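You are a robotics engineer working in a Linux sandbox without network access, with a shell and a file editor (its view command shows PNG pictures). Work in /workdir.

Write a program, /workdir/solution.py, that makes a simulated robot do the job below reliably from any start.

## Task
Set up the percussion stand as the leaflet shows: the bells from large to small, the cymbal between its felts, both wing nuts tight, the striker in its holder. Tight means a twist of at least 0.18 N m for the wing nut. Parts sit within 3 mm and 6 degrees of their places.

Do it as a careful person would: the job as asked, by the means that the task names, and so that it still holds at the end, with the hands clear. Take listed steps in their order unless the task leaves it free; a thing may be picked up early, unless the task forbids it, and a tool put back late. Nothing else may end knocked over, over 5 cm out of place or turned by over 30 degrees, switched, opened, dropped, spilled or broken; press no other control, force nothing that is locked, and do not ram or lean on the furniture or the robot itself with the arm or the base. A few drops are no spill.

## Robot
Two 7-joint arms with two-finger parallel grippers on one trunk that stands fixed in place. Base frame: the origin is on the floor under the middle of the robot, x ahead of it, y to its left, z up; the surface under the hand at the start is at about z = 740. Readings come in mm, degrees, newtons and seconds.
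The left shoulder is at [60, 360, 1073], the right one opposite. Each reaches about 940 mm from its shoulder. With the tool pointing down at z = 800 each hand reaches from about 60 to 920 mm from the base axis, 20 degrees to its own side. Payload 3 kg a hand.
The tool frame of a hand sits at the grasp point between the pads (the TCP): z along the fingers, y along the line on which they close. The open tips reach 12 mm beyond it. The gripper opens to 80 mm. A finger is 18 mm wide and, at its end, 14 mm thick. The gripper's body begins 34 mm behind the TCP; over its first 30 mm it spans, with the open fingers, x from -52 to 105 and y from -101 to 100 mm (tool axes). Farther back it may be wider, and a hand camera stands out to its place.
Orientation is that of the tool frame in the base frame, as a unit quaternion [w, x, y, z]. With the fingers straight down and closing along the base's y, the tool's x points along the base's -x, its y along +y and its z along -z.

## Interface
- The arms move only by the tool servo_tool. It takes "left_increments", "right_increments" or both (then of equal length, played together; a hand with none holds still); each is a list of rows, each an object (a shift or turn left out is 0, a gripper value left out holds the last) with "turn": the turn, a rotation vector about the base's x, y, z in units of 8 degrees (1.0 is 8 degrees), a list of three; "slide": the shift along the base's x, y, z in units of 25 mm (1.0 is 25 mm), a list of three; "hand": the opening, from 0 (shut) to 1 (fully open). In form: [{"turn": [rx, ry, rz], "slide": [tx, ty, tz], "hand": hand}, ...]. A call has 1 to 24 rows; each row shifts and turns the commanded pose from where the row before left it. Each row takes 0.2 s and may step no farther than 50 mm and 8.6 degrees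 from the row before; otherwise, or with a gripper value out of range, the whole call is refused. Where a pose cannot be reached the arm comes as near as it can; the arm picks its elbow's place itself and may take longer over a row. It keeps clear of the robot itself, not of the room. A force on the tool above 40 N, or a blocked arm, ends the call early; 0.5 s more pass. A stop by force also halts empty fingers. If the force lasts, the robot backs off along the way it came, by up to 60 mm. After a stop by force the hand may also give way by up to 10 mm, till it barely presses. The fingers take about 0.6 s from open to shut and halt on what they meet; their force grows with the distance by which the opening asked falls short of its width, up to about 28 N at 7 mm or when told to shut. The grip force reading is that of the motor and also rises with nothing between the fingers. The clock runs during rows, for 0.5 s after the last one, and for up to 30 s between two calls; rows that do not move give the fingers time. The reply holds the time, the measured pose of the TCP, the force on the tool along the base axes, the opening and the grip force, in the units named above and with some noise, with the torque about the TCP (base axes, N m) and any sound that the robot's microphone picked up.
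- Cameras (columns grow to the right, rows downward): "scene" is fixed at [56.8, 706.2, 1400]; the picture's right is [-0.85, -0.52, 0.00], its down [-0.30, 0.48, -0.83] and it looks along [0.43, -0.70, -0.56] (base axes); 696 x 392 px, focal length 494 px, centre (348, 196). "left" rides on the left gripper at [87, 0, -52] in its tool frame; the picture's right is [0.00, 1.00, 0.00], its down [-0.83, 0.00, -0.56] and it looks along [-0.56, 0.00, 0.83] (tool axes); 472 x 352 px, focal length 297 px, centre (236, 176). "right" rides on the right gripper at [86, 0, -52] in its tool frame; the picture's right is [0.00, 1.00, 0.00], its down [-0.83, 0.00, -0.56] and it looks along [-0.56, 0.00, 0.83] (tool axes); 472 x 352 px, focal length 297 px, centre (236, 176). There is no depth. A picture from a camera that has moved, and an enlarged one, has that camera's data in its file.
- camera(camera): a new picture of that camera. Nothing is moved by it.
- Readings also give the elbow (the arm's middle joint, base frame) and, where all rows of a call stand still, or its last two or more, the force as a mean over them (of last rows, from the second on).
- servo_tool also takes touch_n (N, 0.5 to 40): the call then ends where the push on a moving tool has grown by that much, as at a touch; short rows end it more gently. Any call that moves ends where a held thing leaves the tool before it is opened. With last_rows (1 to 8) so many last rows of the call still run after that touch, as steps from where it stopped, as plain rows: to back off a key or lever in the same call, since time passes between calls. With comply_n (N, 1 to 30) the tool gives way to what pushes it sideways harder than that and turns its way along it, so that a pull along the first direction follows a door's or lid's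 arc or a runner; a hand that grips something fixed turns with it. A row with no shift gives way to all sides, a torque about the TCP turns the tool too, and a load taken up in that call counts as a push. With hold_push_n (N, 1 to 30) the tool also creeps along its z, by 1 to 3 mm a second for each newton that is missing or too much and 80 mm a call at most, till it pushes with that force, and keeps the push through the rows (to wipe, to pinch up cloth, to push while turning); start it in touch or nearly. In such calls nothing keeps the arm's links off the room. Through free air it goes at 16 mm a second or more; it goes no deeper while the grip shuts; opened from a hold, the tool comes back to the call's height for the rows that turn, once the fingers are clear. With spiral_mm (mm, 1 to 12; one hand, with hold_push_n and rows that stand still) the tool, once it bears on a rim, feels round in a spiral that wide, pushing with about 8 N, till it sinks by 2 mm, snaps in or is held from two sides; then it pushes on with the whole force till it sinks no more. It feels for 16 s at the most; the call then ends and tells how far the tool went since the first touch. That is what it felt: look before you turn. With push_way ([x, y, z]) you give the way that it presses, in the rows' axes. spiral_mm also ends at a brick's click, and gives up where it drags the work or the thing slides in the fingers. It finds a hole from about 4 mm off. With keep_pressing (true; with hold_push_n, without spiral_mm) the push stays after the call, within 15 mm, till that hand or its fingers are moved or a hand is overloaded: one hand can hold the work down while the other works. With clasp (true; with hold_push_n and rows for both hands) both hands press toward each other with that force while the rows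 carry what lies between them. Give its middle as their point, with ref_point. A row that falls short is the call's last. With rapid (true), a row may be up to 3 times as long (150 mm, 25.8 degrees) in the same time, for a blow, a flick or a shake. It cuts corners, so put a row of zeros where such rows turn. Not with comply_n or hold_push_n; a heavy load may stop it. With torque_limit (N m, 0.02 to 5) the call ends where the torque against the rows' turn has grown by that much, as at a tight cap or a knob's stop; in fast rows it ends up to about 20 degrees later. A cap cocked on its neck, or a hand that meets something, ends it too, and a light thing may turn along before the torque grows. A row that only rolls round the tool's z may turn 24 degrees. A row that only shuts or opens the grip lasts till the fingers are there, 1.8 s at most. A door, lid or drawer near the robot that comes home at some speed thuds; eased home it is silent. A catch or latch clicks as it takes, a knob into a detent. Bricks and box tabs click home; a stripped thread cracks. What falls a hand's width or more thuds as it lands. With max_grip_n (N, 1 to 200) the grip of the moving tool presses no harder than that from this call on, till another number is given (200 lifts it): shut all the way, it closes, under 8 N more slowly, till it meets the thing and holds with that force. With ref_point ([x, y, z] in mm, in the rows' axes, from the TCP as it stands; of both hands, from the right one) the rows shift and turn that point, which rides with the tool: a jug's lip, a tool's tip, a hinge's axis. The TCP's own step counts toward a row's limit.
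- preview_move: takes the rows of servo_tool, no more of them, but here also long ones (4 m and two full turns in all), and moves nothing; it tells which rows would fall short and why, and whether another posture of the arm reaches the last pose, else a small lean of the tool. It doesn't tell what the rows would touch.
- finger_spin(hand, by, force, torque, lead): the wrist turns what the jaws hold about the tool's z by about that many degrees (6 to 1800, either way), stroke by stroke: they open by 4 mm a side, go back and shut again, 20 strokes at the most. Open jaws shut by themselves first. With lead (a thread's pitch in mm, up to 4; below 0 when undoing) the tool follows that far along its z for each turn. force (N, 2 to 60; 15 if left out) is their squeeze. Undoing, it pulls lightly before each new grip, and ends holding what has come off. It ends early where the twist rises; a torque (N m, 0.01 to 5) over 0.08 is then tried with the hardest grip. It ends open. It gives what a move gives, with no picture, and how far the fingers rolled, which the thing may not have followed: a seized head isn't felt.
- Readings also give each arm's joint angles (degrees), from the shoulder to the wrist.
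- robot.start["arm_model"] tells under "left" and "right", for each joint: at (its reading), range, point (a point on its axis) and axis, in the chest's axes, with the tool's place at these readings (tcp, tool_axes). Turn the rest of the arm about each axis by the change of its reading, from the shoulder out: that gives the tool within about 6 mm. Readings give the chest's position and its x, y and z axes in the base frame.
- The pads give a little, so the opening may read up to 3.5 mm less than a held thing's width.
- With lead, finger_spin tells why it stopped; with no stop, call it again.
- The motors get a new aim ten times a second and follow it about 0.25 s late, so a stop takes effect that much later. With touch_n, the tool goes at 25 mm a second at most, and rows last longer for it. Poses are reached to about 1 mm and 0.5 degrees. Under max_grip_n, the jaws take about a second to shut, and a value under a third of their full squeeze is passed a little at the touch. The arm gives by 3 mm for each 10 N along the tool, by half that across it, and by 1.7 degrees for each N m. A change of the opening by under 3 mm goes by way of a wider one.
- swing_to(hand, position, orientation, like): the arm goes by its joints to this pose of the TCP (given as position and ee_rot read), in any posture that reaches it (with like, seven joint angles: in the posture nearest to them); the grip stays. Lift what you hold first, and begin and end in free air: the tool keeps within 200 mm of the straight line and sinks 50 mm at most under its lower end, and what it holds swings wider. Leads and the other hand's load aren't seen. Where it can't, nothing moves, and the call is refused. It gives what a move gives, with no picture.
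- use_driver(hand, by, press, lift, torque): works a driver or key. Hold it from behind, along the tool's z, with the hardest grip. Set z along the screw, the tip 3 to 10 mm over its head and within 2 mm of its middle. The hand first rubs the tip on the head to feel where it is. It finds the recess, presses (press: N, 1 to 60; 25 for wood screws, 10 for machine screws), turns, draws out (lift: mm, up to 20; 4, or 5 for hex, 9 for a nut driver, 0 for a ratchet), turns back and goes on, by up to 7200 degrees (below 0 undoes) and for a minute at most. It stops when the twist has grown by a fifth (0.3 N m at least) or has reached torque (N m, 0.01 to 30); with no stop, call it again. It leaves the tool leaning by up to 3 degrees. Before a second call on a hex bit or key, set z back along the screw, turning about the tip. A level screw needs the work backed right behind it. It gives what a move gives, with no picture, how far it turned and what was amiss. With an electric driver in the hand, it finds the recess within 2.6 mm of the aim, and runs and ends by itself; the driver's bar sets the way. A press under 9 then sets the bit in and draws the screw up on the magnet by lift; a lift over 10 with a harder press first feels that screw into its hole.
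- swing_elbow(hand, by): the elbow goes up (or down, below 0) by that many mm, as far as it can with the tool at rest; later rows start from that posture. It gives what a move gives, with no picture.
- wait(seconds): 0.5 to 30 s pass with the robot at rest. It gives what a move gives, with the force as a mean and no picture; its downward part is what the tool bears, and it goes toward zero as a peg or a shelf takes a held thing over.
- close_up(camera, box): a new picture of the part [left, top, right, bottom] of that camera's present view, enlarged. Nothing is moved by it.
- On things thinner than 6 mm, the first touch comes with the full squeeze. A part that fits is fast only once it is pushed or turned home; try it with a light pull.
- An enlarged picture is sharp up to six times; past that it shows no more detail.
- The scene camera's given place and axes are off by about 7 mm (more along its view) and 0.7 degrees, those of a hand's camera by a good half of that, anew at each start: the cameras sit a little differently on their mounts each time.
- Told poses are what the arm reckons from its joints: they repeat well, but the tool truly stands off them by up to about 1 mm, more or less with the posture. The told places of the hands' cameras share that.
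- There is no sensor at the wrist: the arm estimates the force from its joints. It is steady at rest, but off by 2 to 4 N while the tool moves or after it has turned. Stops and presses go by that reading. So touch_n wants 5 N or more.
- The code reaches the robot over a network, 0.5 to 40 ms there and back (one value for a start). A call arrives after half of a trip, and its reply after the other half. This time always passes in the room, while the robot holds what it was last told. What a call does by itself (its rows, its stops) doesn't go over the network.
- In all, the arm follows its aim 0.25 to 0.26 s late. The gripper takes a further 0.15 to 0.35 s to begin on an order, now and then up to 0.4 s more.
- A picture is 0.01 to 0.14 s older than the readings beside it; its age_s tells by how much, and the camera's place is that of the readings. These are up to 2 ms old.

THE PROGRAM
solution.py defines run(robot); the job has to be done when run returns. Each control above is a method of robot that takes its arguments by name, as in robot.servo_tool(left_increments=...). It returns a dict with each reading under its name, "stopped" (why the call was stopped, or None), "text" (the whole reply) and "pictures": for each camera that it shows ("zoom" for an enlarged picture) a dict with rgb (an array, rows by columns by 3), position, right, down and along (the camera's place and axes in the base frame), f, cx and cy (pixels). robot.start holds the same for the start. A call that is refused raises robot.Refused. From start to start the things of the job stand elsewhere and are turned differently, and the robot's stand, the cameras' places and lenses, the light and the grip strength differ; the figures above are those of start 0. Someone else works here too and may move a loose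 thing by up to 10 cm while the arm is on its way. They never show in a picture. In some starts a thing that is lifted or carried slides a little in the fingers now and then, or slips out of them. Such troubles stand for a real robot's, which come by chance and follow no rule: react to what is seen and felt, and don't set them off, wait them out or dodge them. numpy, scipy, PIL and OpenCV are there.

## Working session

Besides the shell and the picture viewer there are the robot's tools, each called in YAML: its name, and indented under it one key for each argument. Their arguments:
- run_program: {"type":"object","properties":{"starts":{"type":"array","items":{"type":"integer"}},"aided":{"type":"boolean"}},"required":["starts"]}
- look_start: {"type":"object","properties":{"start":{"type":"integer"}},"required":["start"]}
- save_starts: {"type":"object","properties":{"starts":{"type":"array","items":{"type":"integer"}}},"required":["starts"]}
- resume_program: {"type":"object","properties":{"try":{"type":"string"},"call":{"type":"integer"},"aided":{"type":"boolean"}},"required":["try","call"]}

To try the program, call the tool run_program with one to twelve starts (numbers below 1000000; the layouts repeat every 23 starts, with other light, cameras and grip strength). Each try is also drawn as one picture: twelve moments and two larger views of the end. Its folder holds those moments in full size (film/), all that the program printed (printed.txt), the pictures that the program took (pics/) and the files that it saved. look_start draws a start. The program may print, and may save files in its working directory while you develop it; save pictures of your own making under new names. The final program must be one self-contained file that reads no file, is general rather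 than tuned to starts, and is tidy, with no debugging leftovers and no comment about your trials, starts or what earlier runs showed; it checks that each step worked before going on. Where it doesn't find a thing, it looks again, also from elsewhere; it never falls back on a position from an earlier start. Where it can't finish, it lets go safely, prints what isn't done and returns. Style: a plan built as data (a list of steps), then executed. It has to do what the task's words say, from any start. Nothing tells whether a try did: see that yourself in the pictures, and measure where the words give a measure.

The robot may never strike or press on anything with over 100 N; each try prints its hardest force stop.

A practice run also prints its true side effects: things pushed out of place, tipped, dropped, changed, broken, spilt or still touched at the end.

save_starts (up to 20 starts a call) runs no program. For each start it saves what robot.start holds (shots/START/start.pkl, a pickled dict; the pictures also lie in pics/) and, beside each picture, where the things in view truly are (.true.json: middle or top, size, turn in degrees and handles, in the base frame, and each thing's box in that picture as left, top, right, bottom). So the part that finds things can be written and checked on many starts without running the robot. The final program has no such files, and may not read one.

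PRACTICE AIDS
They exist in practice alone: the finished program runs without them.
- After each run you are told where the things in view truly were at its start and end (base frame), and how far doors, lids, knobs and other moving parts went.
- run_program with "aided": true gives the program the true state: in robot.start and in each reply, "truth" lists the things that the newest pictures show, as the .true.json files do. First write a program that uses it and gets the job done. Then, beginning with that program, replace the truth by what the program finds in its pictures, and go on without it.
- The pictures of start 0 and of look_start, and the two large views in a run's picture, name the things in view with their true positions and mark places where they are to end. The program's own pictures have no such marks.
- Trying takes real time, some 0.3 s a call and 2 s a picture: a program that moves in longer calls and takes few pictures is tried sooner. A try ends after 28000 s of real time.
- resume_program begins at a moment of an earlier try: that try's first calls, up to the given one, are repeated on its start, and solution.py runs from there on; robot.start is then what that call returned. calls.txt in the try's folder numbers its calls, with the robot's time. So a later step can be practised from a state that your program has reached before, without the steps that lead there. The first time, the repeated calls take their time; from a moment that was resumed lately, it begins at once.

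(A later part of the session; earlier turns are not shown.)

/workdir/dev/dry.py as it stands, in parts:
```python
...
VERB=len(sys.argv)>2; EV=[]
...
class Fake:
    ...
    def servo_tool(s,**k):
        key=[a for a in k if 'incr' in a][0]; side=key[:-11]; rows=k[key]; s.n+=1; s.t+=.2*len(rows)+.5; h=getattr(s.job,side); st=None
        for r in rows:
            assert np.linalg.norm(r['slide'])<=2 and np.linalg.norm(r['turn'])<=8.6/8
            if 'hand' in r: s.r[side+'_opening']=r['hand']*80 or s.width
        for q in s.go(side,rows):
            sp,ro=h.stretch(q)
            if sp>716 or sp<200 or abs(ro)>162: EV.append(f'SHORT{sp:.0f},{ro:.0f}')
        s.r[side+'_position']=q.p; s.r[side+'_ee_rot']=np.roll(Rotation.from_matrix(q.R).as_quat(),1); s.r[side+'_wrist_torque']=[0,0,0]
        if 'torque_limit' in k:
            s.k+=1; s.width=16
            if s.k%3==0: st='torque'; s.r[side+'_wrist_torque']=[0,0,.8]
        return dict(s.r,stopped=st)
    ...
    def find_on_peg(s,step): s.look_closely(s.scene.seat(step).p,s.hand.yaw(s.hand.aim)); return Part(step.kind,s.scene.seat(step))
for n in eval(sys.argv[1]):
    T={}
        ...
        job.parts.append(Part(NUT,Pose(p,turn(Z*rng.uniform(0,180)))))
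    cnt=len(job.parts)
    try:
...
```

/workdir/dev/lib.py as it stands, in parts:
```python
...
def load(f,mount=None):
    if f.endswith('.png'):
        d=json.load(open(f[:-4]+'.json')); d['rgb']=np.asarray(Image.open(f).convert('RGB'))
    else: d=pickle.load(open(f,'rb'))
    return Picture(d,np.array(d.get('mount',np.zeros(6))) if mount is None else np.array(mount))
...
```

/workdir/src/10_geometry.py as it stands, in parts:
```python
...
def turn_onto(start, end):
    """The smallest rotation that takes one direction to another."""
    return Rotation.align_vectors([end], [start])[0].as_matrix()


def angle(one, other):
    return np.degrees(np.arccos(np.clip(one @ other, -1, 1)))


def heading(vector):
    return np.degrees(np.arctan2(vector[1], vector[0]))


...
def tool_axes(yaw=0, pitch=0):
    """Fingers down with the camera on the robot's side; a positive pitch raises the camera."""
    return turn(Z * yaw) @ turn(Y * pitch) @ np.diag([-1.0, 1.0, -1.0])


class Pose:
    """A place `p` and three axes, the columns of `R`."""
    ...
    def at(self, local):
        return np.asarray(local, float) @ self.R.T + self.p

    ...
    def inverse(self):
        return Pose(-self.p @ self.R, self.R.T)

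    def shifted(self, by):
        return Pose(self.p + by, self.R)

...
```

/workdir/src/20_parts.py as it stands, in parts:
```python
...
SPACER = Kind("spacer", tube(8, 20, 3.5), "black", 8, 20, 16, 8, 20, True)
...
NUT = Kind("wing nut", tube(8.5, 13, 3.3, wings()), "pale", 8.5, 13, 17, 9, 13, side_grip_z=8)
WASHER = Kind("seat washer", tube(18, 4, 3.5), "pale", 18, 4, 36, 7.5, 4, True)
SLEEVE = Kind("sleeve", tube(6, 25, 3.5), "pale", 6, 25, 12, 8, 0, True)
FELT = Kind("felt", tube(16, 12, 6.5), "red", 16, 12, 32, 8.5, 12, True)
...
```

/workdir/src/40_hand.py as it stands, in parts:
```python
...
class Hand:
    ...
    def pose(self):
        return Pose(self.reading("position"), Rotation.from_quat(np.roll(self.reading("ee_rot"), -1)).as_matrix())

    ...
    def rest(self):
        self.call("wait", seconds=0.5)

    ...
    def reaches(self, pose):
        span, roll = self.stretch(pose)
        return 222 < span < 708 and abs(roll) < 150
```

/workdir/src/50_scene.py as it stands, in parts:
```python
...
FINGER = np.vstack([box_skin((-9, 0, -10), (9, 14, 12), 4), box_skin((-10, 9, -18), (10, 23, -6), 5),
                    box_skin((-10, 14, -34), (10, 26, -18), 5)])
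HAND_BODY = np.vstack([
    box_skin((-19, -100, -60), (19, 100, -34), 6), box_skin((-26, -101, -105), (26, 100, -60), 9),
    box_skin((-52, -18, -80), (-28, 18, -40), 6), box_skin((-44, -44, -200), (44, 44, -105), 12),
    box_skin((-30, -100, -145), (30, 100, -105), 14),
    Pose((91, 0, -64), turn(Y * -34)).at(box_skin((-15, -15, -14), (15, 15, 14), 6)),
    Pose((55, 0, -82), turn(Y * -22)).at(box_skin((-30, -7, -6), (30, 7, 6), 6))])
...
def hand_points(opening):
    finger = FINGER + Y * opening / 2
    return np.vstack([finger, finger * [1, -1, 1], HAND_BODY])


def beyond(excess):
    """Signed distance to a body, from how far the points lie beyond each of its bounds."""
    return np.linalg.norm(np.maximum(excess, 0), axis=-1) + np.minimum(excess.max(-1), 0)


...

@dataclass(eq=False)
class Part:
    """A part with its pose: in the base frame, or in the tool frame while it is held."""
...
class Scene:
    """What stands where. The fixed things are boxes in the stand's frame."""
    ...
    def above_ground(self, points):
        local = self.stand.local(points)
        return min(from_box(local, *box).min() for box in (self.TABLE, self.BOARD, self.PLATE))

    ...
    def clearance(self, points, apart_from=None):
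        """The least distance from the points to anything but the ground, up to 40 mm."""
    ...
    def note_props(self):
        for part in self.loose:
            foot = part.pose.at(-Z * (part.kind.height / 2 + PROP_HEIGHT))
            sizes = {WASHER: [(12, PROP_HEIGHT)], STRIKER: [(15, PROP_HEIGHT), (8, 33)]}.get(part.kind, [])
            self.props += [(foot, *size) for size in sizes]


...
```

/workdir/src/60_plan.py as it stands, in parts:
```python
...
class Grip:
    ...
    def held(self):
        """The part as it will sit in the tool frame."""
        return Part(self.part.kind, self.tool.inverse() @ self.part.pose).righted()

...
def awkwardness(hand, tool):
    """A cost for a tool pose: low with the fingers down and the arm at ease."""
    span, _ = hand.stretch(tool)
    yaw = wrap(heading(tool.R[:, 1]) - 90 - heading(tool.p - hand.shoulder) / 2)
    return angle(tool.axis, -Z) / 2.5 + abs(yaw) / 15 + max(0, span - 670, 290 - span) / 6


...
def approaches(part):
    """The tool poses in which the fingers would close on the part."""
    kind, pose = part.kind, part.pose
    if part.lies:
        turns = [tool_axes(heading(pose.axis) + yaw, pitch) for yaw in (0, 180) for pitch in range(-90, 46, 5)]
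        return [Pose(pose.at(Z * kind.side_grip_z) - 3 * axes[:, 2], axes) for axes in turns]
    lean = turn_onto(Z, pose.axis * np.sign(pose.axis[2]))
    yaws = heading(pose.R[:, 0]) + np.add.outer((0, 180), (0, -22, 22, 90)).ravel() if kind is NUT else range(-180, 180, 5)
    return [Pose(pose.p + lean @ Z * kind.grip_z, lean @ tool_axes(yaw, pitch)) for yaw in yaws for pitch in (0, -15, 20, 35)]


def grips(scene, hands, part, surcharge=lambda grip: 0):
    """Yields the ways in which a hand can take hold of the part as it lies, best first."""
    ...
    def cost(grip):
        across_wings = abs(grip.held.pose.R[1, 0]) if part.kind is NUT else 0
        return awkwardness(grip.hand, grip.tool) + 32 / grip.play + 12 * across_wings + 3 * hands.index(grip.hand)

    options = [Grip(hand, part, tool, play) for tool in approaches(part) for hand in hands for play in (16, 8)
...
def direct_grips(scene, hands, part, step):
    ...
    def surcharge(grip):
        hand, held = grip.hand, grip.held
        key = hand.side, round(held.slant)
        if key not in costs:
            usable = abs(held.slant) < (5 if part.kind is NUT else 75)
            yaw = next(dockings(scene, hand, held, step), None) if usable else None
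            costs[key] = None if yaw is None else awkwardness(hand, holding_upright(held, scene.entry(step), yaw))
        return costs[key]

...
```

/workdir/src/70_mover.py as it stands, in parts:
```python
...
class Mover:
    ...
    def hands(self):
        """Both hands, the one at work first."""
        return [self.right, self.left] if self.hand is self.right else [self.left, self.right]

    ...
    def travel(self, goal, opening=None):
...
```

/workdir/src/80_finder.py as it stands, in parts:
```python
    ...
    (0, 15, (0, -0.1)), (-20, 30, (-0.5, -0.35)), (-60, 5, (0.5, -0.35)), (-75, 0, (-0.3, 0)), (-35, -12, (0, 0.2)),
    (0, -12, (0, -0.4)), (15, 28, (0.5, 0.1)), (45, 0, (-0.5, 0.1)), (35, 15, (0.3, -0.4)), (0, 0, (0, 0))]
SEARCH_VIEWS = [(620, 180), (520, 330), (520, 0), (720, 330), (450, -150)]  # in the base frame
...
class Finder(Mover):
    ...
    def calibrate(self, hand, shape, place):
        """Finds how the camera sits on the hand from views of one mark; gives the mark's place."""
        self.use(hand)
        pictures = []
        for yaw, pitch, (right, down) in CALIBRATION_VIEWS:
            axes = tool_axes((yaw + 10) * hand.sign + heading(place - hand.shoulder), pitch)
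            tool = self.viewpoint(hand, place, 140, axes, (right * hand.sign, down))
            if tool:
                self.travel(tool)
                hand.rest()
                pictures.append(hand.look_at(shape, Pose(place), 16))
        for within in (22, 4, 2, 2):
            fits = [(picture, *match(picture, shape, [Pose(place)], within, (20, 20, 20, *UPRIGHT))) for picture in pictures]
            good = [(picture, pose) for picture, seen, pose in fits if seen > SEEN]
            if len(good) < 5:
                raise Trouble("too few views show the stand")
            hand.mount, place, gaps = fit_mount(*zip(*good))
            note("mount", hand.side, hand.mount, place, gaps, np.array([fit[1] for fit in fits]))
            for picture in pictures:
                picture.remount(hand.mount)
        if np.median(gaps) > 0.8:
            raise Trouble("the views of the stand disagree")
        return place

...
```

```bash
cd /workdir; cat src/30_vision.py; cat dev/dbg.py dev/quick.py dev/full.py dev/mk.sh dev/l.sh
```

```text
# ---------------------------------------------------------------- pictures

GLIMPSED, SEEN, SURE = 0.28, 0.42, 0.52  # grades of an outline's support


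class Picture:
    """A picture with its camera, corrected by `mount` (a turn and a shift in the camera's axes)."""

    def __init__(self, data, mount):
        self.data = data
        self.rgb = np.asarray(data["rgb"], np.float32)
        self.size = np.array(self.rgb.shape[1::-1])
        self.f = data["f"]
        self.centre = np.array([data["cx"], data["cy"]]) - 0.5
        self.fields = {}
        self.remount(mount)

    def remount(self, mount):
        told = unit(np.array([self.data[name] for name in ("right", "down", "along")], float))
        self.axes = turn(mount[:3]) @ told
        self.eye = np.array(self.data["position"], float) + mount[3:] @ told

    def depth(self, points):
        return (points - self.eye) @ self.axes[2]

    def project(self, points):
        seen = (points - self.eye) @ self.axes.T
        return self.centre + self.f * seen[..., :2] / np.maximum(seen[..., 2:], 1)

    def on_level(self, pixels, z):
        """Where the rays of these pixels meet the level at height z."""
        rays = ((pixels - self.centre) / self.f) @ self.axes[:2] + self.axes[2]
        return self.eye + rays * (z - self.eye[2]) / np.minimum(rays[..., 2:], -1e-3)

    def within(self, pixels, margin=0):
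        return ((pixels >= margin) & (pixels <= self.size - 1 - margin)).all(-1)

    def sample(self, pixels, image=None):
        grid = np.asarray(pixels, np.float32).reshape(len(pixels), -1, 2)
        image = self.rgb if image is None else image
        values = cv2.remap(image, grid, None, cv2.INTER_LINEAR, borderMode=cv2.BORDER_REPLICATE)
        return values.reshape(np.shape(pixels)[:-1] + image.shape[2:])

    def field(self, scale):
        """Edge directions as (cos, sin) of the doubled angle, with a length near 1 on clear edges."""
        if scale not in self.fields:
            small = cv2.resize(self.rgb, None, fx=1 / scale, fy=1 / scale, interpolation=cv2.INTER_AREA)
            tone = np.log(cv2.GaussianBlur(small, (0, 0), 0.8) + 25)
            gx, gy = (cv2.Scharr(tone, -1, dx, 1 - dx, scale=1 / 32) for dx in (1, 0))
            xx, yy, xy = (cv2.GaussianBlur(g.mean(2), (0, 0), 0.7) for g in (gx * gx, gy * gy, gx * gy))
            grain = 6 * np.percentile(xx + yy, 25) + 1e-5
            glare = 0.08 * cv2.dilate(xx + yy, np.ones((5, 5)))
            self.fields[scale] = np.dstack([xx - yy, 2 * xy]) / (xx + yy + grain + glare)[..., None]
        return self.fields[scale]

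    def scale_for(self, shape, pose, pixels):
        """The reduction at which the shape's body has about that radius."""
        radius = max(wall[:, 0].max() for wall in shape.walls)
        return int(np.clip(round(self.f * min(radius, 14) / self.depth(pose.p) / pixels), 1, 8))

    def outline(self, shape, pose):
        """The shape's visible edge points in its own frame, with their pixels and normals."""
        points, tangents = shape.edges(pose.local(self.eye))
        pixels = self.project(pose.at(points))
        along = unit(self.project(pose.at(points + 0.01 * tangents)) - pixels + 1e-12)
        return points, pixels, along[:, ::-1] * [1, -1]


def doubled(normals):
    return np.c_[normals[:, 0] ** 2 - normals[:, 1] ** 2, 2 * normals[:, 0] * normals[:, 1]]


def support(picture, shape, pose):
    """How much of the shape's outline the picture shows, from 0 to about 0.9."""
    _, pixels, normals = picture.outline(shape, pose)
    inside = picture.within(pixels)
    scale = picture.scale_for(shape, pose, 24)
    found = picture.sample((pixels + 0.5) / scale - 0.5, picture.field(scale))
    return float((found * doubled(normals))[inside].sum() / max(inside.sum(), 0.7 * len(inside)))


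def sweep(picture, shape, pose, within):
    """Slides the outline up to `within` mm across the picture; gives the best score and its pose."""
    scale = picture.scale_for(shape, pose, 11)
    field = picture.field(scale)
    _, pixels, normals = picture.outline(shape, pose)
    step = picture.depth(pose.p) * scale / picture.f
    span = min(int(within / step) + 1, max(field.shape))
    padded = np.pad(np.moveaxis(field, 2, 0), ((0, 0), (2 * span, 2 * span), (2 * span, 2 * span)))
    cells = np.rint((pixels + 0.5) / scale - 0.5).astype(int) + span
    side = 2 * span + 1
    inside = ((cells >= 0) & (cells <= np.array(padded.shape[:0:-1]) - side)).all(1)
    patches = sliding_window_view(padded, (side, side), axis=(1, 2))[:, cells[inside, 1], cells[inside, 0]]
    scores = np.tensordot(doubled(normals)[inside].T.astype(np.float32), patches, 2)
    v, u = np.unravel_index(scores.argmax(), scores.shape)
    return scores[v, u] / len(cells), pose.shifted(np.array([u - span, v - span]) * step @ picture.axes[:2])


def onto_level(picture, pose, z):
    """The pose moved along its line of sight to height z."""
    return Pose(picture.on_level(picture.project(pose.p), z), pose.R)


def nearest_edges(picture, shape, pose, window):
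    """For each outline point, the edge found within `window` mm along its normal."""
    points, pixels, normals = picture.outline(shape, pose)
    span = max(2.0, window * picture.f / picture.depth(pose.p))
    steps = np.arange(-np.ceil(span) - 2, np.ceil(span) + 2.1, 0.5)
    lines = pixels[:, None] + steps[:, None] * normals[:, None]
    aside = (normals[:, ::-1] * [1, -1])[:, None]
    profile = np.mean([picture.sample(lines + k * aside) for k in (-1.5, -0.5, 0.5, 1.5)], axis=0)
    slope = np.linalg.norm(gaussian_filter1d(profile, 1.6, axis=1, order=1, mode="nearest"), axis=2)
    before, middle, after = slope[:, :-2], slope[:, 1:-1], slope[:, 2:]
    merit = np.sqrt(middle) * ((middle > before) & (middle >= after)) * np.exp(-(steps[1:-1] / span) ** 2)
    best = np.arange(len(points)), merit.argmax(1)
    bend = np.minimum(before[best] - 2 * middle[best] + after[best], -1e-6)
    offset = steps[1:-1][best[1]] + 0.25 * (before[best] - after[best]) / bend
    keep = (merit[best] > 0) & picture.within(pixels, 2)
    weight = middle[best] / (middle[best] + 1.5)
    return points[keep], (pixels + offset[:, None] * normals)[keep], normals[keep], weight[keep]


def refine(pictures, shape, pose, freedom, frame=np.eye(3), windows=(1.5, 0.9, 0.5, 0.3)):
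    """Fits the pose to the edges in the pictures.

    `freedom` tells how far it may stray: three shifts and three turns along the axes of `frame`.
    """
    freedom = np.array(freedom, float)

    def posed(change):
        return Pose(pose.p + frame @ change[:3], turn(frame @ change[3:]) @ pose.R)

    def misfit(change):
        trial = posed(change)
        parts = [change / freedom]
        for picture, (points, edges, normals, weight) in matches:
            off = ((picture.project(trial.at(points)) - edges) * normals).sum(1)
            soft = max(0.5, 0.25 * window * picture.f / picture.depth(pose.p))
            parts.append(0.5 * weight * np.sign(off) * soft * np.sqrt(np.log1p((off / soft) ** 2)))
        return np.concatenate(parts)

    change = np.zeros(6)
    for window in windows:
        matches = [(picture, nearest_edges(picture, shape, posed(change), window)) for picture in pictures]
        change = change + least_squares(lambda more: misfit(change + more), np.zeros(6), max_nfev=12).x
    return posed(change)


def fit_mount(pictures, poses):
    """The camera correction under which pictures of one thing agree, its place, and the gaps left."""
    seen = [picture.axes @ (pose.p - picture.eye) for picture, pose in zip(pictures, poses)]

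    def gaps(unknown):
        for picture, spot in zip(pictures, seen):
            picture.remount(unknown[:6])
            gap, sight = picture.axes @ (unknown[6:] - picture.eye) - spot, unit(spot)
            yield gap - 0.7 * sight * (gap @ sight)

    def misfit(unknown):
        return np.concatenate([*gaps(unknown), unknown[:3] / 5, unknown[3:6] / 50])

    unknown = least_squares(misfit, np.r_[np.zeros(6), poses[0].p], loss="soft_l1", f_scale=0.4).x
    return unknown[:6], unknown[6:], np.linalg.norm(list(gaps(unknown)), axis=1)


def busy_spots(picture, z):
    """Places on the level z where edges of many directions meet, as (strength, place)."""
    field = picture.field(1)
    blur = 7 * picture.f / picture.depth(picture.on_level(picture.size / 2, z))
    strength = cv2.GaussianBlur(np.linalg.norm(field, axis=2) ** 2, (0, 0), blur)
    straight = cv2.GaussianBlur(field * np.linalg.norm(field, axis=2, keepdims=True), (0, 0), blur)
    busy = strength - np.linalg.norm(straight, axis=2)
    peaks = (busy == cv2.dilate(busy, np.ones((int(2 * blur),) * 2))) & (busy > np.median(busy) + 0.015)
    return [(busy[v, u], picture.on_level(np.array([u, v]), z)) for v, u in np.argwhere(peaks)]


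def colour_fits(picture, kind, pose):
    """Whether what lies within the outline has the colour of that kind of part; a bell's must end at the outline."""
    hull = cv2.convexHull(np.rint(picture.outline(kind.shape, pose)[1]).astype(np.int32))
    inside = cv2.fillConvexPoly(np.zeros(picture.rgb.shape[:2], np.uint8), hull, 1)
    away = cv2.distanceTransform(1 - inside, cv2.DIST_L2, 3) - cv2.distanceTransform(inside, cv2.DIST_L2, 3)
    away = np.clip(away, -1e4, 1e4) * picture.depth(pose.p) / picture.f
    body, ground, edge, fringe = zones = [picture.rgb[(away > low) & (away < high)] + 3
                                          for low, high in ((-99, 0), (1, 8), (-2.6, 0), (0, 2.6))]
    if min(map(len, zones)) == 0:
        return False
    if kind in BELLS and np.median(edge[:, 2] / edge[:, 0]) > 0.6 * np.median(fringe[:, 2] / fringe[:, 0]):
        return False
    red, green, blue = np.median(body, axis=0)
    if red > 1.7 * blue:
        return kind.colour == ("red" if green - blue < 0.25 * (red - blue) else "brass")
    shade, light = np.percentile(body.sum(1), (30, 85)) / np.median(ground.sum(1))
    return kind.colour == "black" and shade < 1.05 or kind.colour == "pale" and light > 1.1


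def match(picture, shape, poses, within, freedom, frame=np.eye(3), level=False):
    """The best fit of the shape near any of the poses, as (support, pose). With `level`, it keeps their height."""
    swept = sorted(((*sweep(picture, shape, pose, within), pose) for pose in poses), key=lambda entry: -entry[0])
    starts = [onto_level(picture, found, given.p[2]) if level else found for _, found, given in swept[:2]]
    fits = [refine([picture], shape, start, freedom, frame) for start in (*starts, poses[0])[:2]] if swept[0][0] > 0.2 else starts
    return max(((support(picture, shape, pose), pose) for pose in fits), key=lambda fit: fit[0])


# ---- development harness
import pickle, os, time as _time
np.set_printoptions(suppress=True, precision=2, linewidth=200, legacy='1.25')
TAG = ['']
class Spy:
    def __init__(s, robot):
        s.r = robot; s.start = robot.start; s.Refused = robot.Refused; s.n = 0; s.last = dict(robot.start); s.truth = robot.start.get('truth'); s.hands = {}
        s.log = open('log.txt', 'w')
    def __getattr__(s, name):
        def f(**k):
            s.n += 1
            r = getattr(s.r, name)(**k)
            if r.get('truth'): s.truth = r['truth']
            if 'left_position' in r: s.last = r
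            extra = [x for x in r['text'].split('\n') if not x.startswith(('left_', 'right_', 'chest', 'time', 'left joints', 'right joints'))]
            h = 'left' if 'left_increments' in k or k.get('hand') == 'left' else 'right' if 'right_increments' in k or k.get('hand') == 'right' else None
            line = f"{s.n} {name} { {a: (len(b) if 'incr' in a else b) for a, b in k.items()} }"
            if h and 'left_position' in r:
                line += f" t={r['time']} p={r[h+'_position']} o={r[h+'_opening']} g={r[h+'_grip_force']} F={r[h+'_ft_force']} T={r[h+'_wrist_torque']} J={[int(j) for j in r[h+'_joint angles']]}"
            if name not in ('camera', 'close_up'): line += f" {extra}"
            s.log.write(line + '\n'); s.log.flush()
            for p in r.get('pictures', {}).values():
                d = dict(p); h = k['camera']; d['truth'] = s.truth; d['side'] = h; d['tag'] = TAG[0]
                if h != 'scene':
                    d['tcp'] = s.last[h + '_position']; d['quat'] = np.roll(s.last[h + '_ee_rot'], -1); d['open'] = s.last[h + '_opening']
                    if h in s.hands: d['mount'] = s.hands[h].mount.copy()
                pickle.dump(d, open(f'{s.n:04d}.pkl', 'wb'))
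            return r
        return f
SPY = []
def note(*a):
    s = SPY[0]; s.log.write(f'# {s.n} ' + ' '.join(f'{x:.2f}' if isinstance(x, float) else str(x) for x in a) + '\n'); s.log.flush()

def save_state(job):
    sc=job.scene
    pickle.dump(dict(h=[(h.mount,h.bias,h.aim.p,h.aim.R) for h in (job.left,job.right)],stand=(sc.stand.p,sc.stand.R),props=sc.props,active=int(job.hand is job.right),
        loose=[(p.kind.name,p.pose.p,p.pose.R) for p in sc.loose],mounted=[PLAN.index(s) for s in sc.mounted],
        held=job.held and (job.held.kind.name,job.held.pose.p,job.held.pose.R)),open(f'state{SPY[0].n}.pk','wb'))
def load_state(robot,b):
    robot=Spy(robot); SPY.append(robot); job=Job(robot); robot.hands={h.side:h for h in job.hands}
    d=pickle.loads(b); K={s.kind.name:s.kind for s in PLAN}
    for h,(m,bi,p,R) in zip((job.left,job.right),d['h']):
        h.mount,h.bias=m,bi
        if p is not None: h.aim=Pose(p,R)
    sc=job.scene=Scene(Pose(*d['stand'])); sc.props=d.get('props',[]); job.hand=None if d['active'] is None else (job.left,job.right)[d['active']]
    sc.loose=[Part(K[n],Pose(p,R)) for n,p,R in d['loose']]
    for i in d['mounted']: sc.mounted[PLAN[i]]=Part(PLAN[i].kind,sc.seat(PLAN[i]))
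    if d['held']: job.held=Part(K[d['held'][0]],Pose(*d['held'][1:]))
    return job
def quiet(f):
    def g(robot):
        try: f(robot)
        except Exception as e:
            import traceback; note('CRASH',' | '.join(l.strip() for l in traceback.format_exc().split('\n')[-8:] if '^^' not in l))
    return g

_run=run; _co=Job.carry_out; _init=Job.__init__
def _co2(job,step):
    note('cpu',_time.process_time(),_time.strftime('%H:%M:%S')); save_state(job); _co(job,step)
def _init2(job,robot):
    _init(job,robot); robot.hands={h.side:h for h in job.hands}
Job.carry_out=_co2; Job.__init__=_init2
@quiet
def run(robot):
    robot=Spy(robot); SPY.append(robot); _run(robot)
#!/bin/bash
cd /workdir; cat src/[0-9]*.py "$@" > solution.py
#!/bin/bash
# l.sh RUN PATTERN [width]
grep -aE "$2" /workdir/runs/$1*/log.txt | sed -E 's/ on the (bell|cymbal) rod//; s/servo_tool//; s/; the commanded pose[^"]*//; s/_increments//; s/.stops so far[^N]*N.,? ?//; s/\[\]$//; s/\x27//g; s/, /,/g; s/the force on the tool changed by as much as was asked/TOUCH/' | cut -c1-${3:-230}
```

```bash
cd /workdir/dev; cat lib.py; python - <<'E'
import json,glob
for n in (2,7,8,10,11,17,19):
    T={}
    for f in glob.glob(f'../shots/{n}/pics/*.true.json'):
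        for t in json.load(open(f))['things']:
            if 'centre' in t: T[t['name'],tuple(t['centre'])]=t
    o=[t for t in T.values() if t['name']=='bell striker'][0]['centre']
    print(n,[(round(t['centre'][0]-o[0]+614),round(t['centre'][1]-o[1]+217),t['centre'][2],t.get('yaw'),t.get('tilt')) for t in T.values() if t['name']=='bell spacer'])
E
```

```text
import glob, pickle, json, sys, time
from PIL import Image
for _f in sorted(glob.glob('/workdir/src/[0-9]*.py')):
    exec(compile(open(_f).read(),_f,'exec'))
np.set_printoptions(suppress=True,precision=2,linewidth=200,legacy='1.25')
def load(f,mount=None):
    if f.endswith('.png'):
        d=json.load(open(f[:-4]+'.json')); d['rgb']=np.asarray(Image.open(f).convert('RGB'))
    else: d=pickle.load(open(f,'rb'))
    return Picture(d,np.array(d.get('mount',np.zeros(6))) if mount is None else np.array(mount))
def draw(pic,items,label='',gamma=.7,up=1):
    im=(255*(pic.rgb/255)**gamma).astype(np.uint8)
    im=cv2.resize(im,None,fx=up,fy=up,interpolation=cv2.INTER_CUBIC)
    for k,(shape,pose) in enumerate(items):
        for u,v in (pic.outline(shape,pose)[1]+.5)*up-.5:
            if abs(u)<5000 and abs(v)<5000: cv2.circle(im,(int(u*16),int(v*16)),12,[(0,255,0),(255,0,255),(0,255,255)][k%3],-1,cv2.LINE_AA,4)
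    im=np.ascontiguousarray(im[::-1,::-1])
    for i,l in enumerate(label.split('\n')): cv2.putText(im,l,(3,13+14*i),0,.45,(255,255,0),1,cv2.LINE_AA)
    return im
def sheet(ims,out='/workdir/pics/m.png',cols=4,scale=1):
    h=max(i.shape[0] for i in ims); w=max(i.shape[1] for i in ims); cols=min(cols,len(ims))
    W=np.zeros((h*((len(ims)+cols-1)//cols),w*cols,3),np.uint8)
    for i,im in enumerate(ims): W[h*(i//cols):h*(i//cols)+im.shape[0],w*(i%cols):w*(i%cols)+im.shape[1]]=im
    if scale!=1: W=cv2.resize(W,None,fx=scale,fy=scale,interpolation=cv2.INTER_AREA)
    Image.fromarray(W).save(out)
def note(*a): print(*[f'{x:.2f}' if isinstance(x, float) else x for x in a])
TINT=[]
2 [(634, 260, 758.0, -32.0, 0), (302, 237, 747.0, 80.0, 90), (325, 294, 758.0, -81.0, 0), (323, -59, 758.0, 54.0, 0), (466, 159, 758.0, 173.0, 0)]
7 [(327, 67, 758.0, 158.0, 0), (303, -216, 747.0, 77.0, 90), (396, -303, 750.0, -129.0, 0), (352, 134, 758.0, -109.0, 0), (399, -62, 758.0, -97.0, 0)]
8 [(328, 35, 758.0, -170.0, 0), (408, 76, 758.0, 36.0, 0), (439, -235, 758.0, -131.0, 0), (614, 70, 758.0, -9.0, 0), (437, 21, 758.0, 119.0, 0)]
10 [(423, 26, 758.0, -176.0, 0), (302, 333, 750.0, 7.0, 0), (619, -59, 758.0, -20.0, 0), (462, 14, 758.0, 155.0, 0), (303, 249, 747.0, -82.0, 90)]
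11 [(372, 54, 758.0, 57.0, 0), (303, -37, 750.0, -2.0, 0), (319, 60, 758.0, 24.0, 0), (303, -96, 747.0, -67.0, 90), (531, 191, 758.0, 174.0, 0)]
17 [(618, 269, 758.0, -161.0, 0), (328, -169, 758.0, -179.0, 0), (331, 78, 758.0, -66.0, 0), (301, -40, 747.0, -90.0, 90), (411, 31, 758.0, -47.0, 0)]
19 [(299, 291, 747.0, -88.0, 90), (302, -47, 747.0, -73.0, 90), (335, -89, 758.0, 150.0, 0), (426, 154, 758.0, 63.0, 0), (304, -170, 750.0, 98.0, 0)]
```

```bash
cd /workdir/dev; timeout 500 python dry.py "[7,8,10]" v | cut -c1-220
```

```text
take spacer right [352. 134. 766.] 45.0 0.0 32
take 58 mm bell right [465.  285.  761.5] 69.99999999999999 8.537736462515939e-07 74
take spacer right [399. -62. 766.] 20.0 8.537736462515939e-07 32
take 53 mm bell right [370.  195.  761.5] 30.000000000000014 0.0 69
take spacer right [327.  67. 766.] 30.000000000000014 0.0 32
take 48 mm bell left [560.  285.  761.5] 75.00000000000001 0.0 64
Setback: no hand gets at the spacer.
Setback: no hand gets at the spacer.
Setback: no hand gets at the spacer.
Setback: no hand gets at the spacer.
Setback: no hand gets at the spacer.
Setback: no hand gets at the spacer.
7 18 24s 217 find1 cal9 sv1111111 | R L SETBACK no hand gets at the spacer STOP it failed again and again
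Setback: no hand gets at the spacer.
Setback: no hand gets at the spacer.
Setback: no hand gets at the spacer.
Setback: no hand gets at the spacer.
Setback: no hand gets at the spacer.
Setback: no hand gets at the spacer.
8 18 14s 74 find1 cal6 sv1111111 | SETBACK no hand gets at the spacer STOP it failed again and again
take spacer right [612.  14. 766.] 20.0 8.537736462515939e-07 32
take 58 mm bell left [615.  285.  761.5] 69.99999999999997 8.537736462515939e-07 74
take spacer left [573.  26. 766.] -30.0 0.0 32
take 53 mm bell left [520.  195.  761.5] -30.0 0.0 69
take spacer right [769. -59. 766.] 0.0 0.0 32
take 48 mm bell left [710.  285.  761.5] 75.00000000000001 0.0 64
Setback: no hand gets at the spacer.
Setback: no hand gets at the spacer.
Setback: no hand gets at the spacer.
Setback: no hand gets at the spacer.
Setback: no hand gets at the spacer.
Setback: no hand gets at the spacer.
10 18 32s 220 find1 cal6 cal7 sv1111111 | R L R L SETBACK no hand gets at the spacer STOP it failed again and again
```

```bash
cd /workdir/dev; python - <<'E'
s=open('dry.py').read()
a=s.index("for n in eval(sys.argv[1]):")
b=s.index("    cnt=len(job.parts)")
body=s[a:b].split('\n',1)[1]
s=s[:a]+"def build(n):\n"+body+"    return rb,job\nfor n in eval(sys.argv[1]) if __name__=='__main__' else ():\n    rb,job=build(n); t0=time.time()\n"+s[b:]
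open('dry.py','w').write(s)
E
cat > g1.py <<'E'
from dry import *
rb,job=build(7); sc=Scene(Pose(job.o+[540,40,748])); sc.loose=job.parts
part=[p for p in job.parts if p.lies][0]; print(part.pose.p,part.pose.axis)
for tool in approaches(part)[::3]:
    pts=tool.at(hand_points(32))
    print(tool.axis,[h.reaches(tool) for h in job.hands],[round(sc.above_ground(pts+Z*u),1) for u in (0,3,6)],round(sc.above_ground(tool.at(HAND_BODY)),1),round(sc.clearance(pts,part),1))
E
python g1.py
```

```text
[ 303. -216.  747.] [-0.97  0.22  0.  ]
[-0.97  0.22 -0.  ] [False, True] [-45.8, -45.3, -45.3] -45.8 -5.5
[-0.94  0.22 -0.26] [False, True] [-45.4, -45.8, -45.9] -45.4 -6.5
[-0.84  0.19 -0.5 ] [True, True] [-44.7, -45.9, -45.7] -44.7 -5.8
[-0.69  0.16 -0.71] [True, True] [-27.4, -24.4, -21.4] -27.4 1.9
[-0.49  0.11 -0.87] [True, True] [-8.1, -5.1, -2.1] -8.1 -4.7
[-0.25  0.06 -0.97] [True, True] [-4.0, -1.9, -1.9] 19.7 11.1
[ 0.  0. -1.] [True, True] [-3.5, -3.5, -3.5] 36.0 32.8
[ 0.25 -0.06 -0.97] [True, False] [-5.5, -4.4, -2.1] 33.3 39.9
[ 0.49 -0.11 -0.87] [True, False] [-5.3, -3.1, -0.7] 29.5 38.2
[ 0.69 -0.16 -0.71] [True, False] [-5.7, -2.7, -0.1] 20.0 37.5
[ 0.96 -0.22 -0.17] [False, False] [-3.4, -2.5, -1.9] 2.3 39.8
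[ 0.88 -0.2  -0.42] [False, False] [-5.0, -2.0, -0.5] 7.4 38.2
[ 0.75 -0.17 -0.64] [True, False] [-5.7, -2.7, -0.3] 16.7 37.5
[ 0.56 -0.13 -0.82] [True, False] [-5.5, -2.5, -1.2] 26.4 37.8
[ 0.33 -0.08 -0.94] [True, False] [-6.0, -3.4, -1.6] 32.3 39.2
[ 0.08 -0.02 -1.  ] [True, False] [-4.2, -4.2, -3.2] 35.2 34.4
[-0.17  0.04 -0.98] [True, True] [-3.4, -2.5, -1.9] 32.1 20.3
[-0.41  0.1  -0.91] [True, True] [-5.0, -2.0, -0.5] 16.0 4.0
[-0.63  0.14 -0.77] [True, True] [-5.7, -2.7, -0.4] -1.5 -6.0
```

```bash
cd /workdir; python - <<'E'
s=open('src/60_plan.py').read()
old=s[s.index("    if part.lies:\n        turns"):s.index("    lean = turn_onto(Z, pose.axis")]
new='''    if part.lies:
        turns = [tool_axes(heading(pose.axis) + yaw, pitch) for yaw in (0, 180) for pitch in range(-80, 46, 5)]
        return [Pose(pose.at(Z * (kind.side_grip_z + along)) + Z * max(0, 1.5 - kind.radius - (FINGER @ axes[2]).min()), axes)
                for along in (0, -4, 4, -8, 8) for axes in turns]
'''
s=s.replace(old,new)
s=s.replace('''    return [Pose(pose.p + lean @ Z * kind.grip_z, lean @ tool_axes(yaw, pitch)) for yaw in yaws for pitch in (0, -15, 20, 35)]''',
'''    return [Pose(pose.p + lean @ Z * kind.grip_z, lean @ tool_axes(yaw, pitch))
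            for yaw in yaws for pitch in (0, -6, -10, -13, -16, -20, -28, 20, 35)]''')
open('src/60_plan.py','w').write(s)
E
cd dev; cat > g2.py <<'E'
from dry import *
rb,job=build(0); base=[p for p in job.parts if p.kind not in (SPACER,NUT,SLEEVE)]
for off in eval(sys.argv[1]):
    o=np.r_[off,0]; print(off)
    for x in (597,614,632):
        row=[]
        for y in range(-130,200,25):
            sc=Scene(Pose(o+[540,40,748])); part=Part(SPACER,Pose(o+[x,y,758])); sc.loose=[Part(p.kind,p.pose.shifted(o)) for p in base]+[part]; sc.note_props()
            g=next(grips(sc,job.hands,part),None)
            row.append('  - ' if g is None else f'{g.hand.side[0]}{angle(g.tool.axis,-Z):<3.0f}')
        print(x,''.join(row),flush=True)
E
(timeout 550 python g2.py "[(200,-50)]" > /tmp/a.txt &  timeout 550 python g2.py "[(200,50)]" >/tmp/b.txt; wait); cat /tmp/a.txt /tmp/b.txt
```

```text
(200, -50)
597   - r6  r0  r6    - r6  r10 r10 l10   -   - l16 l13   - 
614 r20 r6  r10 r6  r6  r10 r13 r16 l13 l10 l13 l13 l20   - 
632 r13 r10 r10 r10   - r16 r20   -   -   -   -   -   -   - 
(200, 50)
597   - r10 r10 l13   - l6  l6  l0  l0    -   - l16 l13   - 
614 r20 r13 r13 r16 l13 l10 l10 l10 l6  l6  l0  l13 l20   - 
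632 r13 r16 r20   -   - l16 l13 l10 l10   -   -   -   -   - 
```

```bash
cd /workdir/dev; python - <<'E'
from dry import *
L=[]
for n in range(23):
    rb,job=build(n)
    L+=[(n,p.kind.name[:2],*(p.pose.p-job.o)[:2].round().astype(int).tolist()) for p in job.parts if p.kind in(SPACER,SLEEVE,FELT,WASHER) and (p.pose.p-job.o)[0]>560]
print(L)
E
(timeout 560 python dry.py "[2,7,8]" > /tmp/a.txt &  timeout 560 python dry.py "[10,11,19,17]" >/tmp/b.txt; wait); cat /tmp/a.txt /tmp/b.txt | grep -v ^Setb
```

```text
[(2, 'sp', 634, 260), (4, 'sp', 665, 247), (4, 'sl', 619, -44), (6, 'sp', 607, 245), (8, 'sp', 614, 70), (9, 'sp', 616, -28), (9, 'sp', 620, -73), (10, 'sp', 619, -59), (12, 'sp', 611, -33), (16, 'sl', 616, -43), (17, 'sp', 618, 269), (17, 'sl', 624, 37), (21, 'sp', 609, -10), (21, 'sp', 618, 58)]
2 18 128s 538 find1 cal6 sv1111111 | L SHORT L20 L L35 L R L
7 18 71s 549 find1 cal9 sv1111111 | R L L50 R L
8 18 53s 540 find1 cal6 sv1111111 | L13 L R6 L R Rt L
10 18 118s 561 find1 cal6 cal7 sv1111111 | R L R6 L L15 L R R16 set down wing nut p16 z1.0 R L
11 18 124s 534 find1 cal9 cal7 sv1111111 | L R15 R R6 R L
19 18 195s 580 find1 cal10 cal6 sv1111111 R set down wing nut p0 z1.0 | L L40 L L5 set down spacer p5 z0.0 L20 L R L
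```

```bash
cd /workdir; python - <<'E'
s=open('src/60_plan.py').read()
s=s.replace('''    return angle(tool.axis, -Z) / 2.5 + abs(yaw)''','''    lean = angle(tool.axis, -Z)
    return lean / 2.5 + lean ** 2 / 200 + abs(yaw)''')
open('src/60_plan.py','w').write(s)
s=open('dev/dry.py').read()
s=s.replace("EV.append(f'SHORT{sp:.0f},{ro:.0f}')","EV.append('SHORT'); VERB and print('SHORT',side,q.p,sp,ro)")
open('dev/dry.py','w').write(s)
E
cd dev; timeout 560 python -m cProfile -o /tmp/prof dry.py "[2]" v | grep -B1 -A1 SHORT | cut -c1-150; python -c "
import pstats; pstats.Stats('/tmp/prof').sort_stats('cumtime').print_stats(22)" | tail -24 | awk '{print $1,$2,$4,$6}' | sed 's#/workdir/##'
```

```text
551/1 0.010 128.378 {built-in
1 0.000 128.378 dry.py:1(<module>)
40 0.000 122.489 src/90_job.py:220(attempt)
18 0.000 122.315 src/90_job.py:246(carry_out)
855/287 0.001 117.955 {built-in
20 0.000 117.954 src/90_job.py:235(persist)
40 0.000 117.954 src/90_job.py:236(<genexpr>)
18 0.006 117.682 src/90_job.py:104(fetch)
564/180 0.066 115.137 src/60_plan.py:33(cheapest_first)
7760 0.501 111.999 src/60_plan.py:61(examine)
54 0.001 110.515 src/90_job.py:23(choose)
13716 1.670 79.850 src/50_scene.py:116(clearance)
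567409 5.784 77.498 src/50_scene.py:26(beyond)
18 0.012 76.967 src/90_job.py:44(pick_up)
8093/7763 0.016 74.268 {built-in
1516823 68.626 68.626 {method
443 0.035 52.712 src/60_plan.py:101(examine)
459 0.440 51.734 src/60_plan.py:87(lowest_level)
2100 0.020 51.420 src/60_plan.py:117(surcharge)
396956 9.671 50.694 src/50_scene.py:31(from_box)
170453 2.664 47.733 src/50_scene.py:35(from_drum)
581147 0.388 46.822 {method
   
   
```

```bash
cd /workdir; python - <<'E'
s=open('src/50_scene.py').read()
a=s.index("def beyond("); b=s.index("@dataclass(eq=False)\nclass Part")
s=s[:a]+'''def beyond(*excess):
    """Signed distance to a body, from how far the points lie beyond each of its bounds."""
    return np.sqrt(sum(np.maximum(one, 0) ** 2 for one in excess)) + np.minimum(np.max(excess, axis=0), 0)


def from_box(points, low, high):
    return beyond(*(np.maximum(start - x, x - end) for x, start, end in zip(points.T, low, high)))


def from_drum(points, radius, low, high):
    x, y, z = points.T
    return beyond(np.sqrt(x * x + y * y) - radius, np.maximum(low - z, z - high))


'''+s[b:]
open('src/50_scene.py','w').write(s)
s=open('src/80_finder.py').read()
s=s.replace('''(35, 15, (0.3, -0.4)), (0, 0, (0, 0))]''','''(35, 15, (0.3, -0.4)), (0, 0, (0, 0)),
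    (25, -15, (0.4, 0)), (-10, -22, (-0.5, 0)), (-45, -18, (-0.4, -0.35)), (-20, -20, (0.5, -0.3))]''')
s=s.replace('''            if tool:
                self.travel(tool)
                hand.rest()
                pictures.append''','''            if tool and len(pictures) < 10:
                self.travel(tool)
                hand.rest()
                pictures.append''')
open('src/80_finder.py','w').write(s)
E
cd dev; (timeout 560 python dry.py "[2,3,13,14,16,21]" > /tmp/a.txt &  timeout 560 python dry.py "[22,19,17,10,11]" >/tmp/b.txt; wait); cat /tmp/a.txt /tmp/b.txt | grep -v ^Setb
```

```text
2 18 51s 553 find1 cal10 sv1111111 | L L20 L L40 L R L
3 18 23s 553 find1 cal13 cal9 sv1111111 | L R L
13 18 19s 538 find1 cal13 cal9 sv1111111 | L
14 18 34s 549 find1 cal11 cal9 sv1111111 | L L6 L R L
16 18 31s 550 find1 cal11 cal8 sv1111111 | L L6 L L13 L R6 L
21 18 33s 558 find1 cal11 cal8 sv1111111 | L6 L L6 L R6 L R6 L
22 18 21s 559 find1 cal13 cal9 sv1111111 L set down wing nut p0 z1.0 | L
19 18 77s 596 find1 cal14 cal10 sv1111111 R set down wing nut p0 z1.0 | L L40 L L5 set down spacer p5 z0.0 L45 L R L
17 18 50s 572 find1 cal11 cal9 sv1111111 Lt set down wing nut p0 z1.0 | L L6 L L50 L L10 L R L
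10 18 47s 580 find1 cal10 cal11 sv1111111 | R L R6 L L40 L R R13 set down wing nut p13 z1.0 R L
11 18 42s 554 find1 cal13 cal11 sv1111111 | L L35 SETBACK the spacer cannot be brought to its place as it is held set down spacer p55 z1.0 L L6 L R L
```

```bash
cd /workdir; python - <<'E'
s=open('src/60_plan.py').read()
s=s.replace("key = hand.side, round(held.slant)\n","key = hand.side, round(held.slant), *held.pose.p.round()\n")
s=s.replace('''        across_wings = abs(grip.held.pose.R[1, 0]) if part.kind is NUT else 0
        return awkwardness(grip.hand, grip.tool) + 32 / grip.play + 12 * across_wings + 3 * hands.index(grip.hand)
''','''        held = grip.held.pose
        across_wings = abs(held.R[1, 0]) if part.kind is NUT else 0
        off_centre = abs(held.inverse().p[2] - part.kind.side_grip_z - 3) if part.lies else 0
        other_hand = hands.index(grip.hand)
        return awkwardness(grip.hand, grip.tool) + 32 / grip.play + 12 * across_wings + off_centre / 2 + 3 * other_hand
''')
open('src/60_plan.py','w').write(s)
E
cd dev; timeout 560 python dry.py "[11]"; cd ..; dev/mk.sh dev/dbg.py dev/quick.py dev/full.py; ls runs | tail -4; df -h . | tail -1
```

```text
11 18 59s 555 find1 cal13 cal11 sv1111111 | L L35 L L6 L R L
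018_start0
019_start16
019_start19
019_start2
/dev/vda        252G  2.1G   80G   3% /
```

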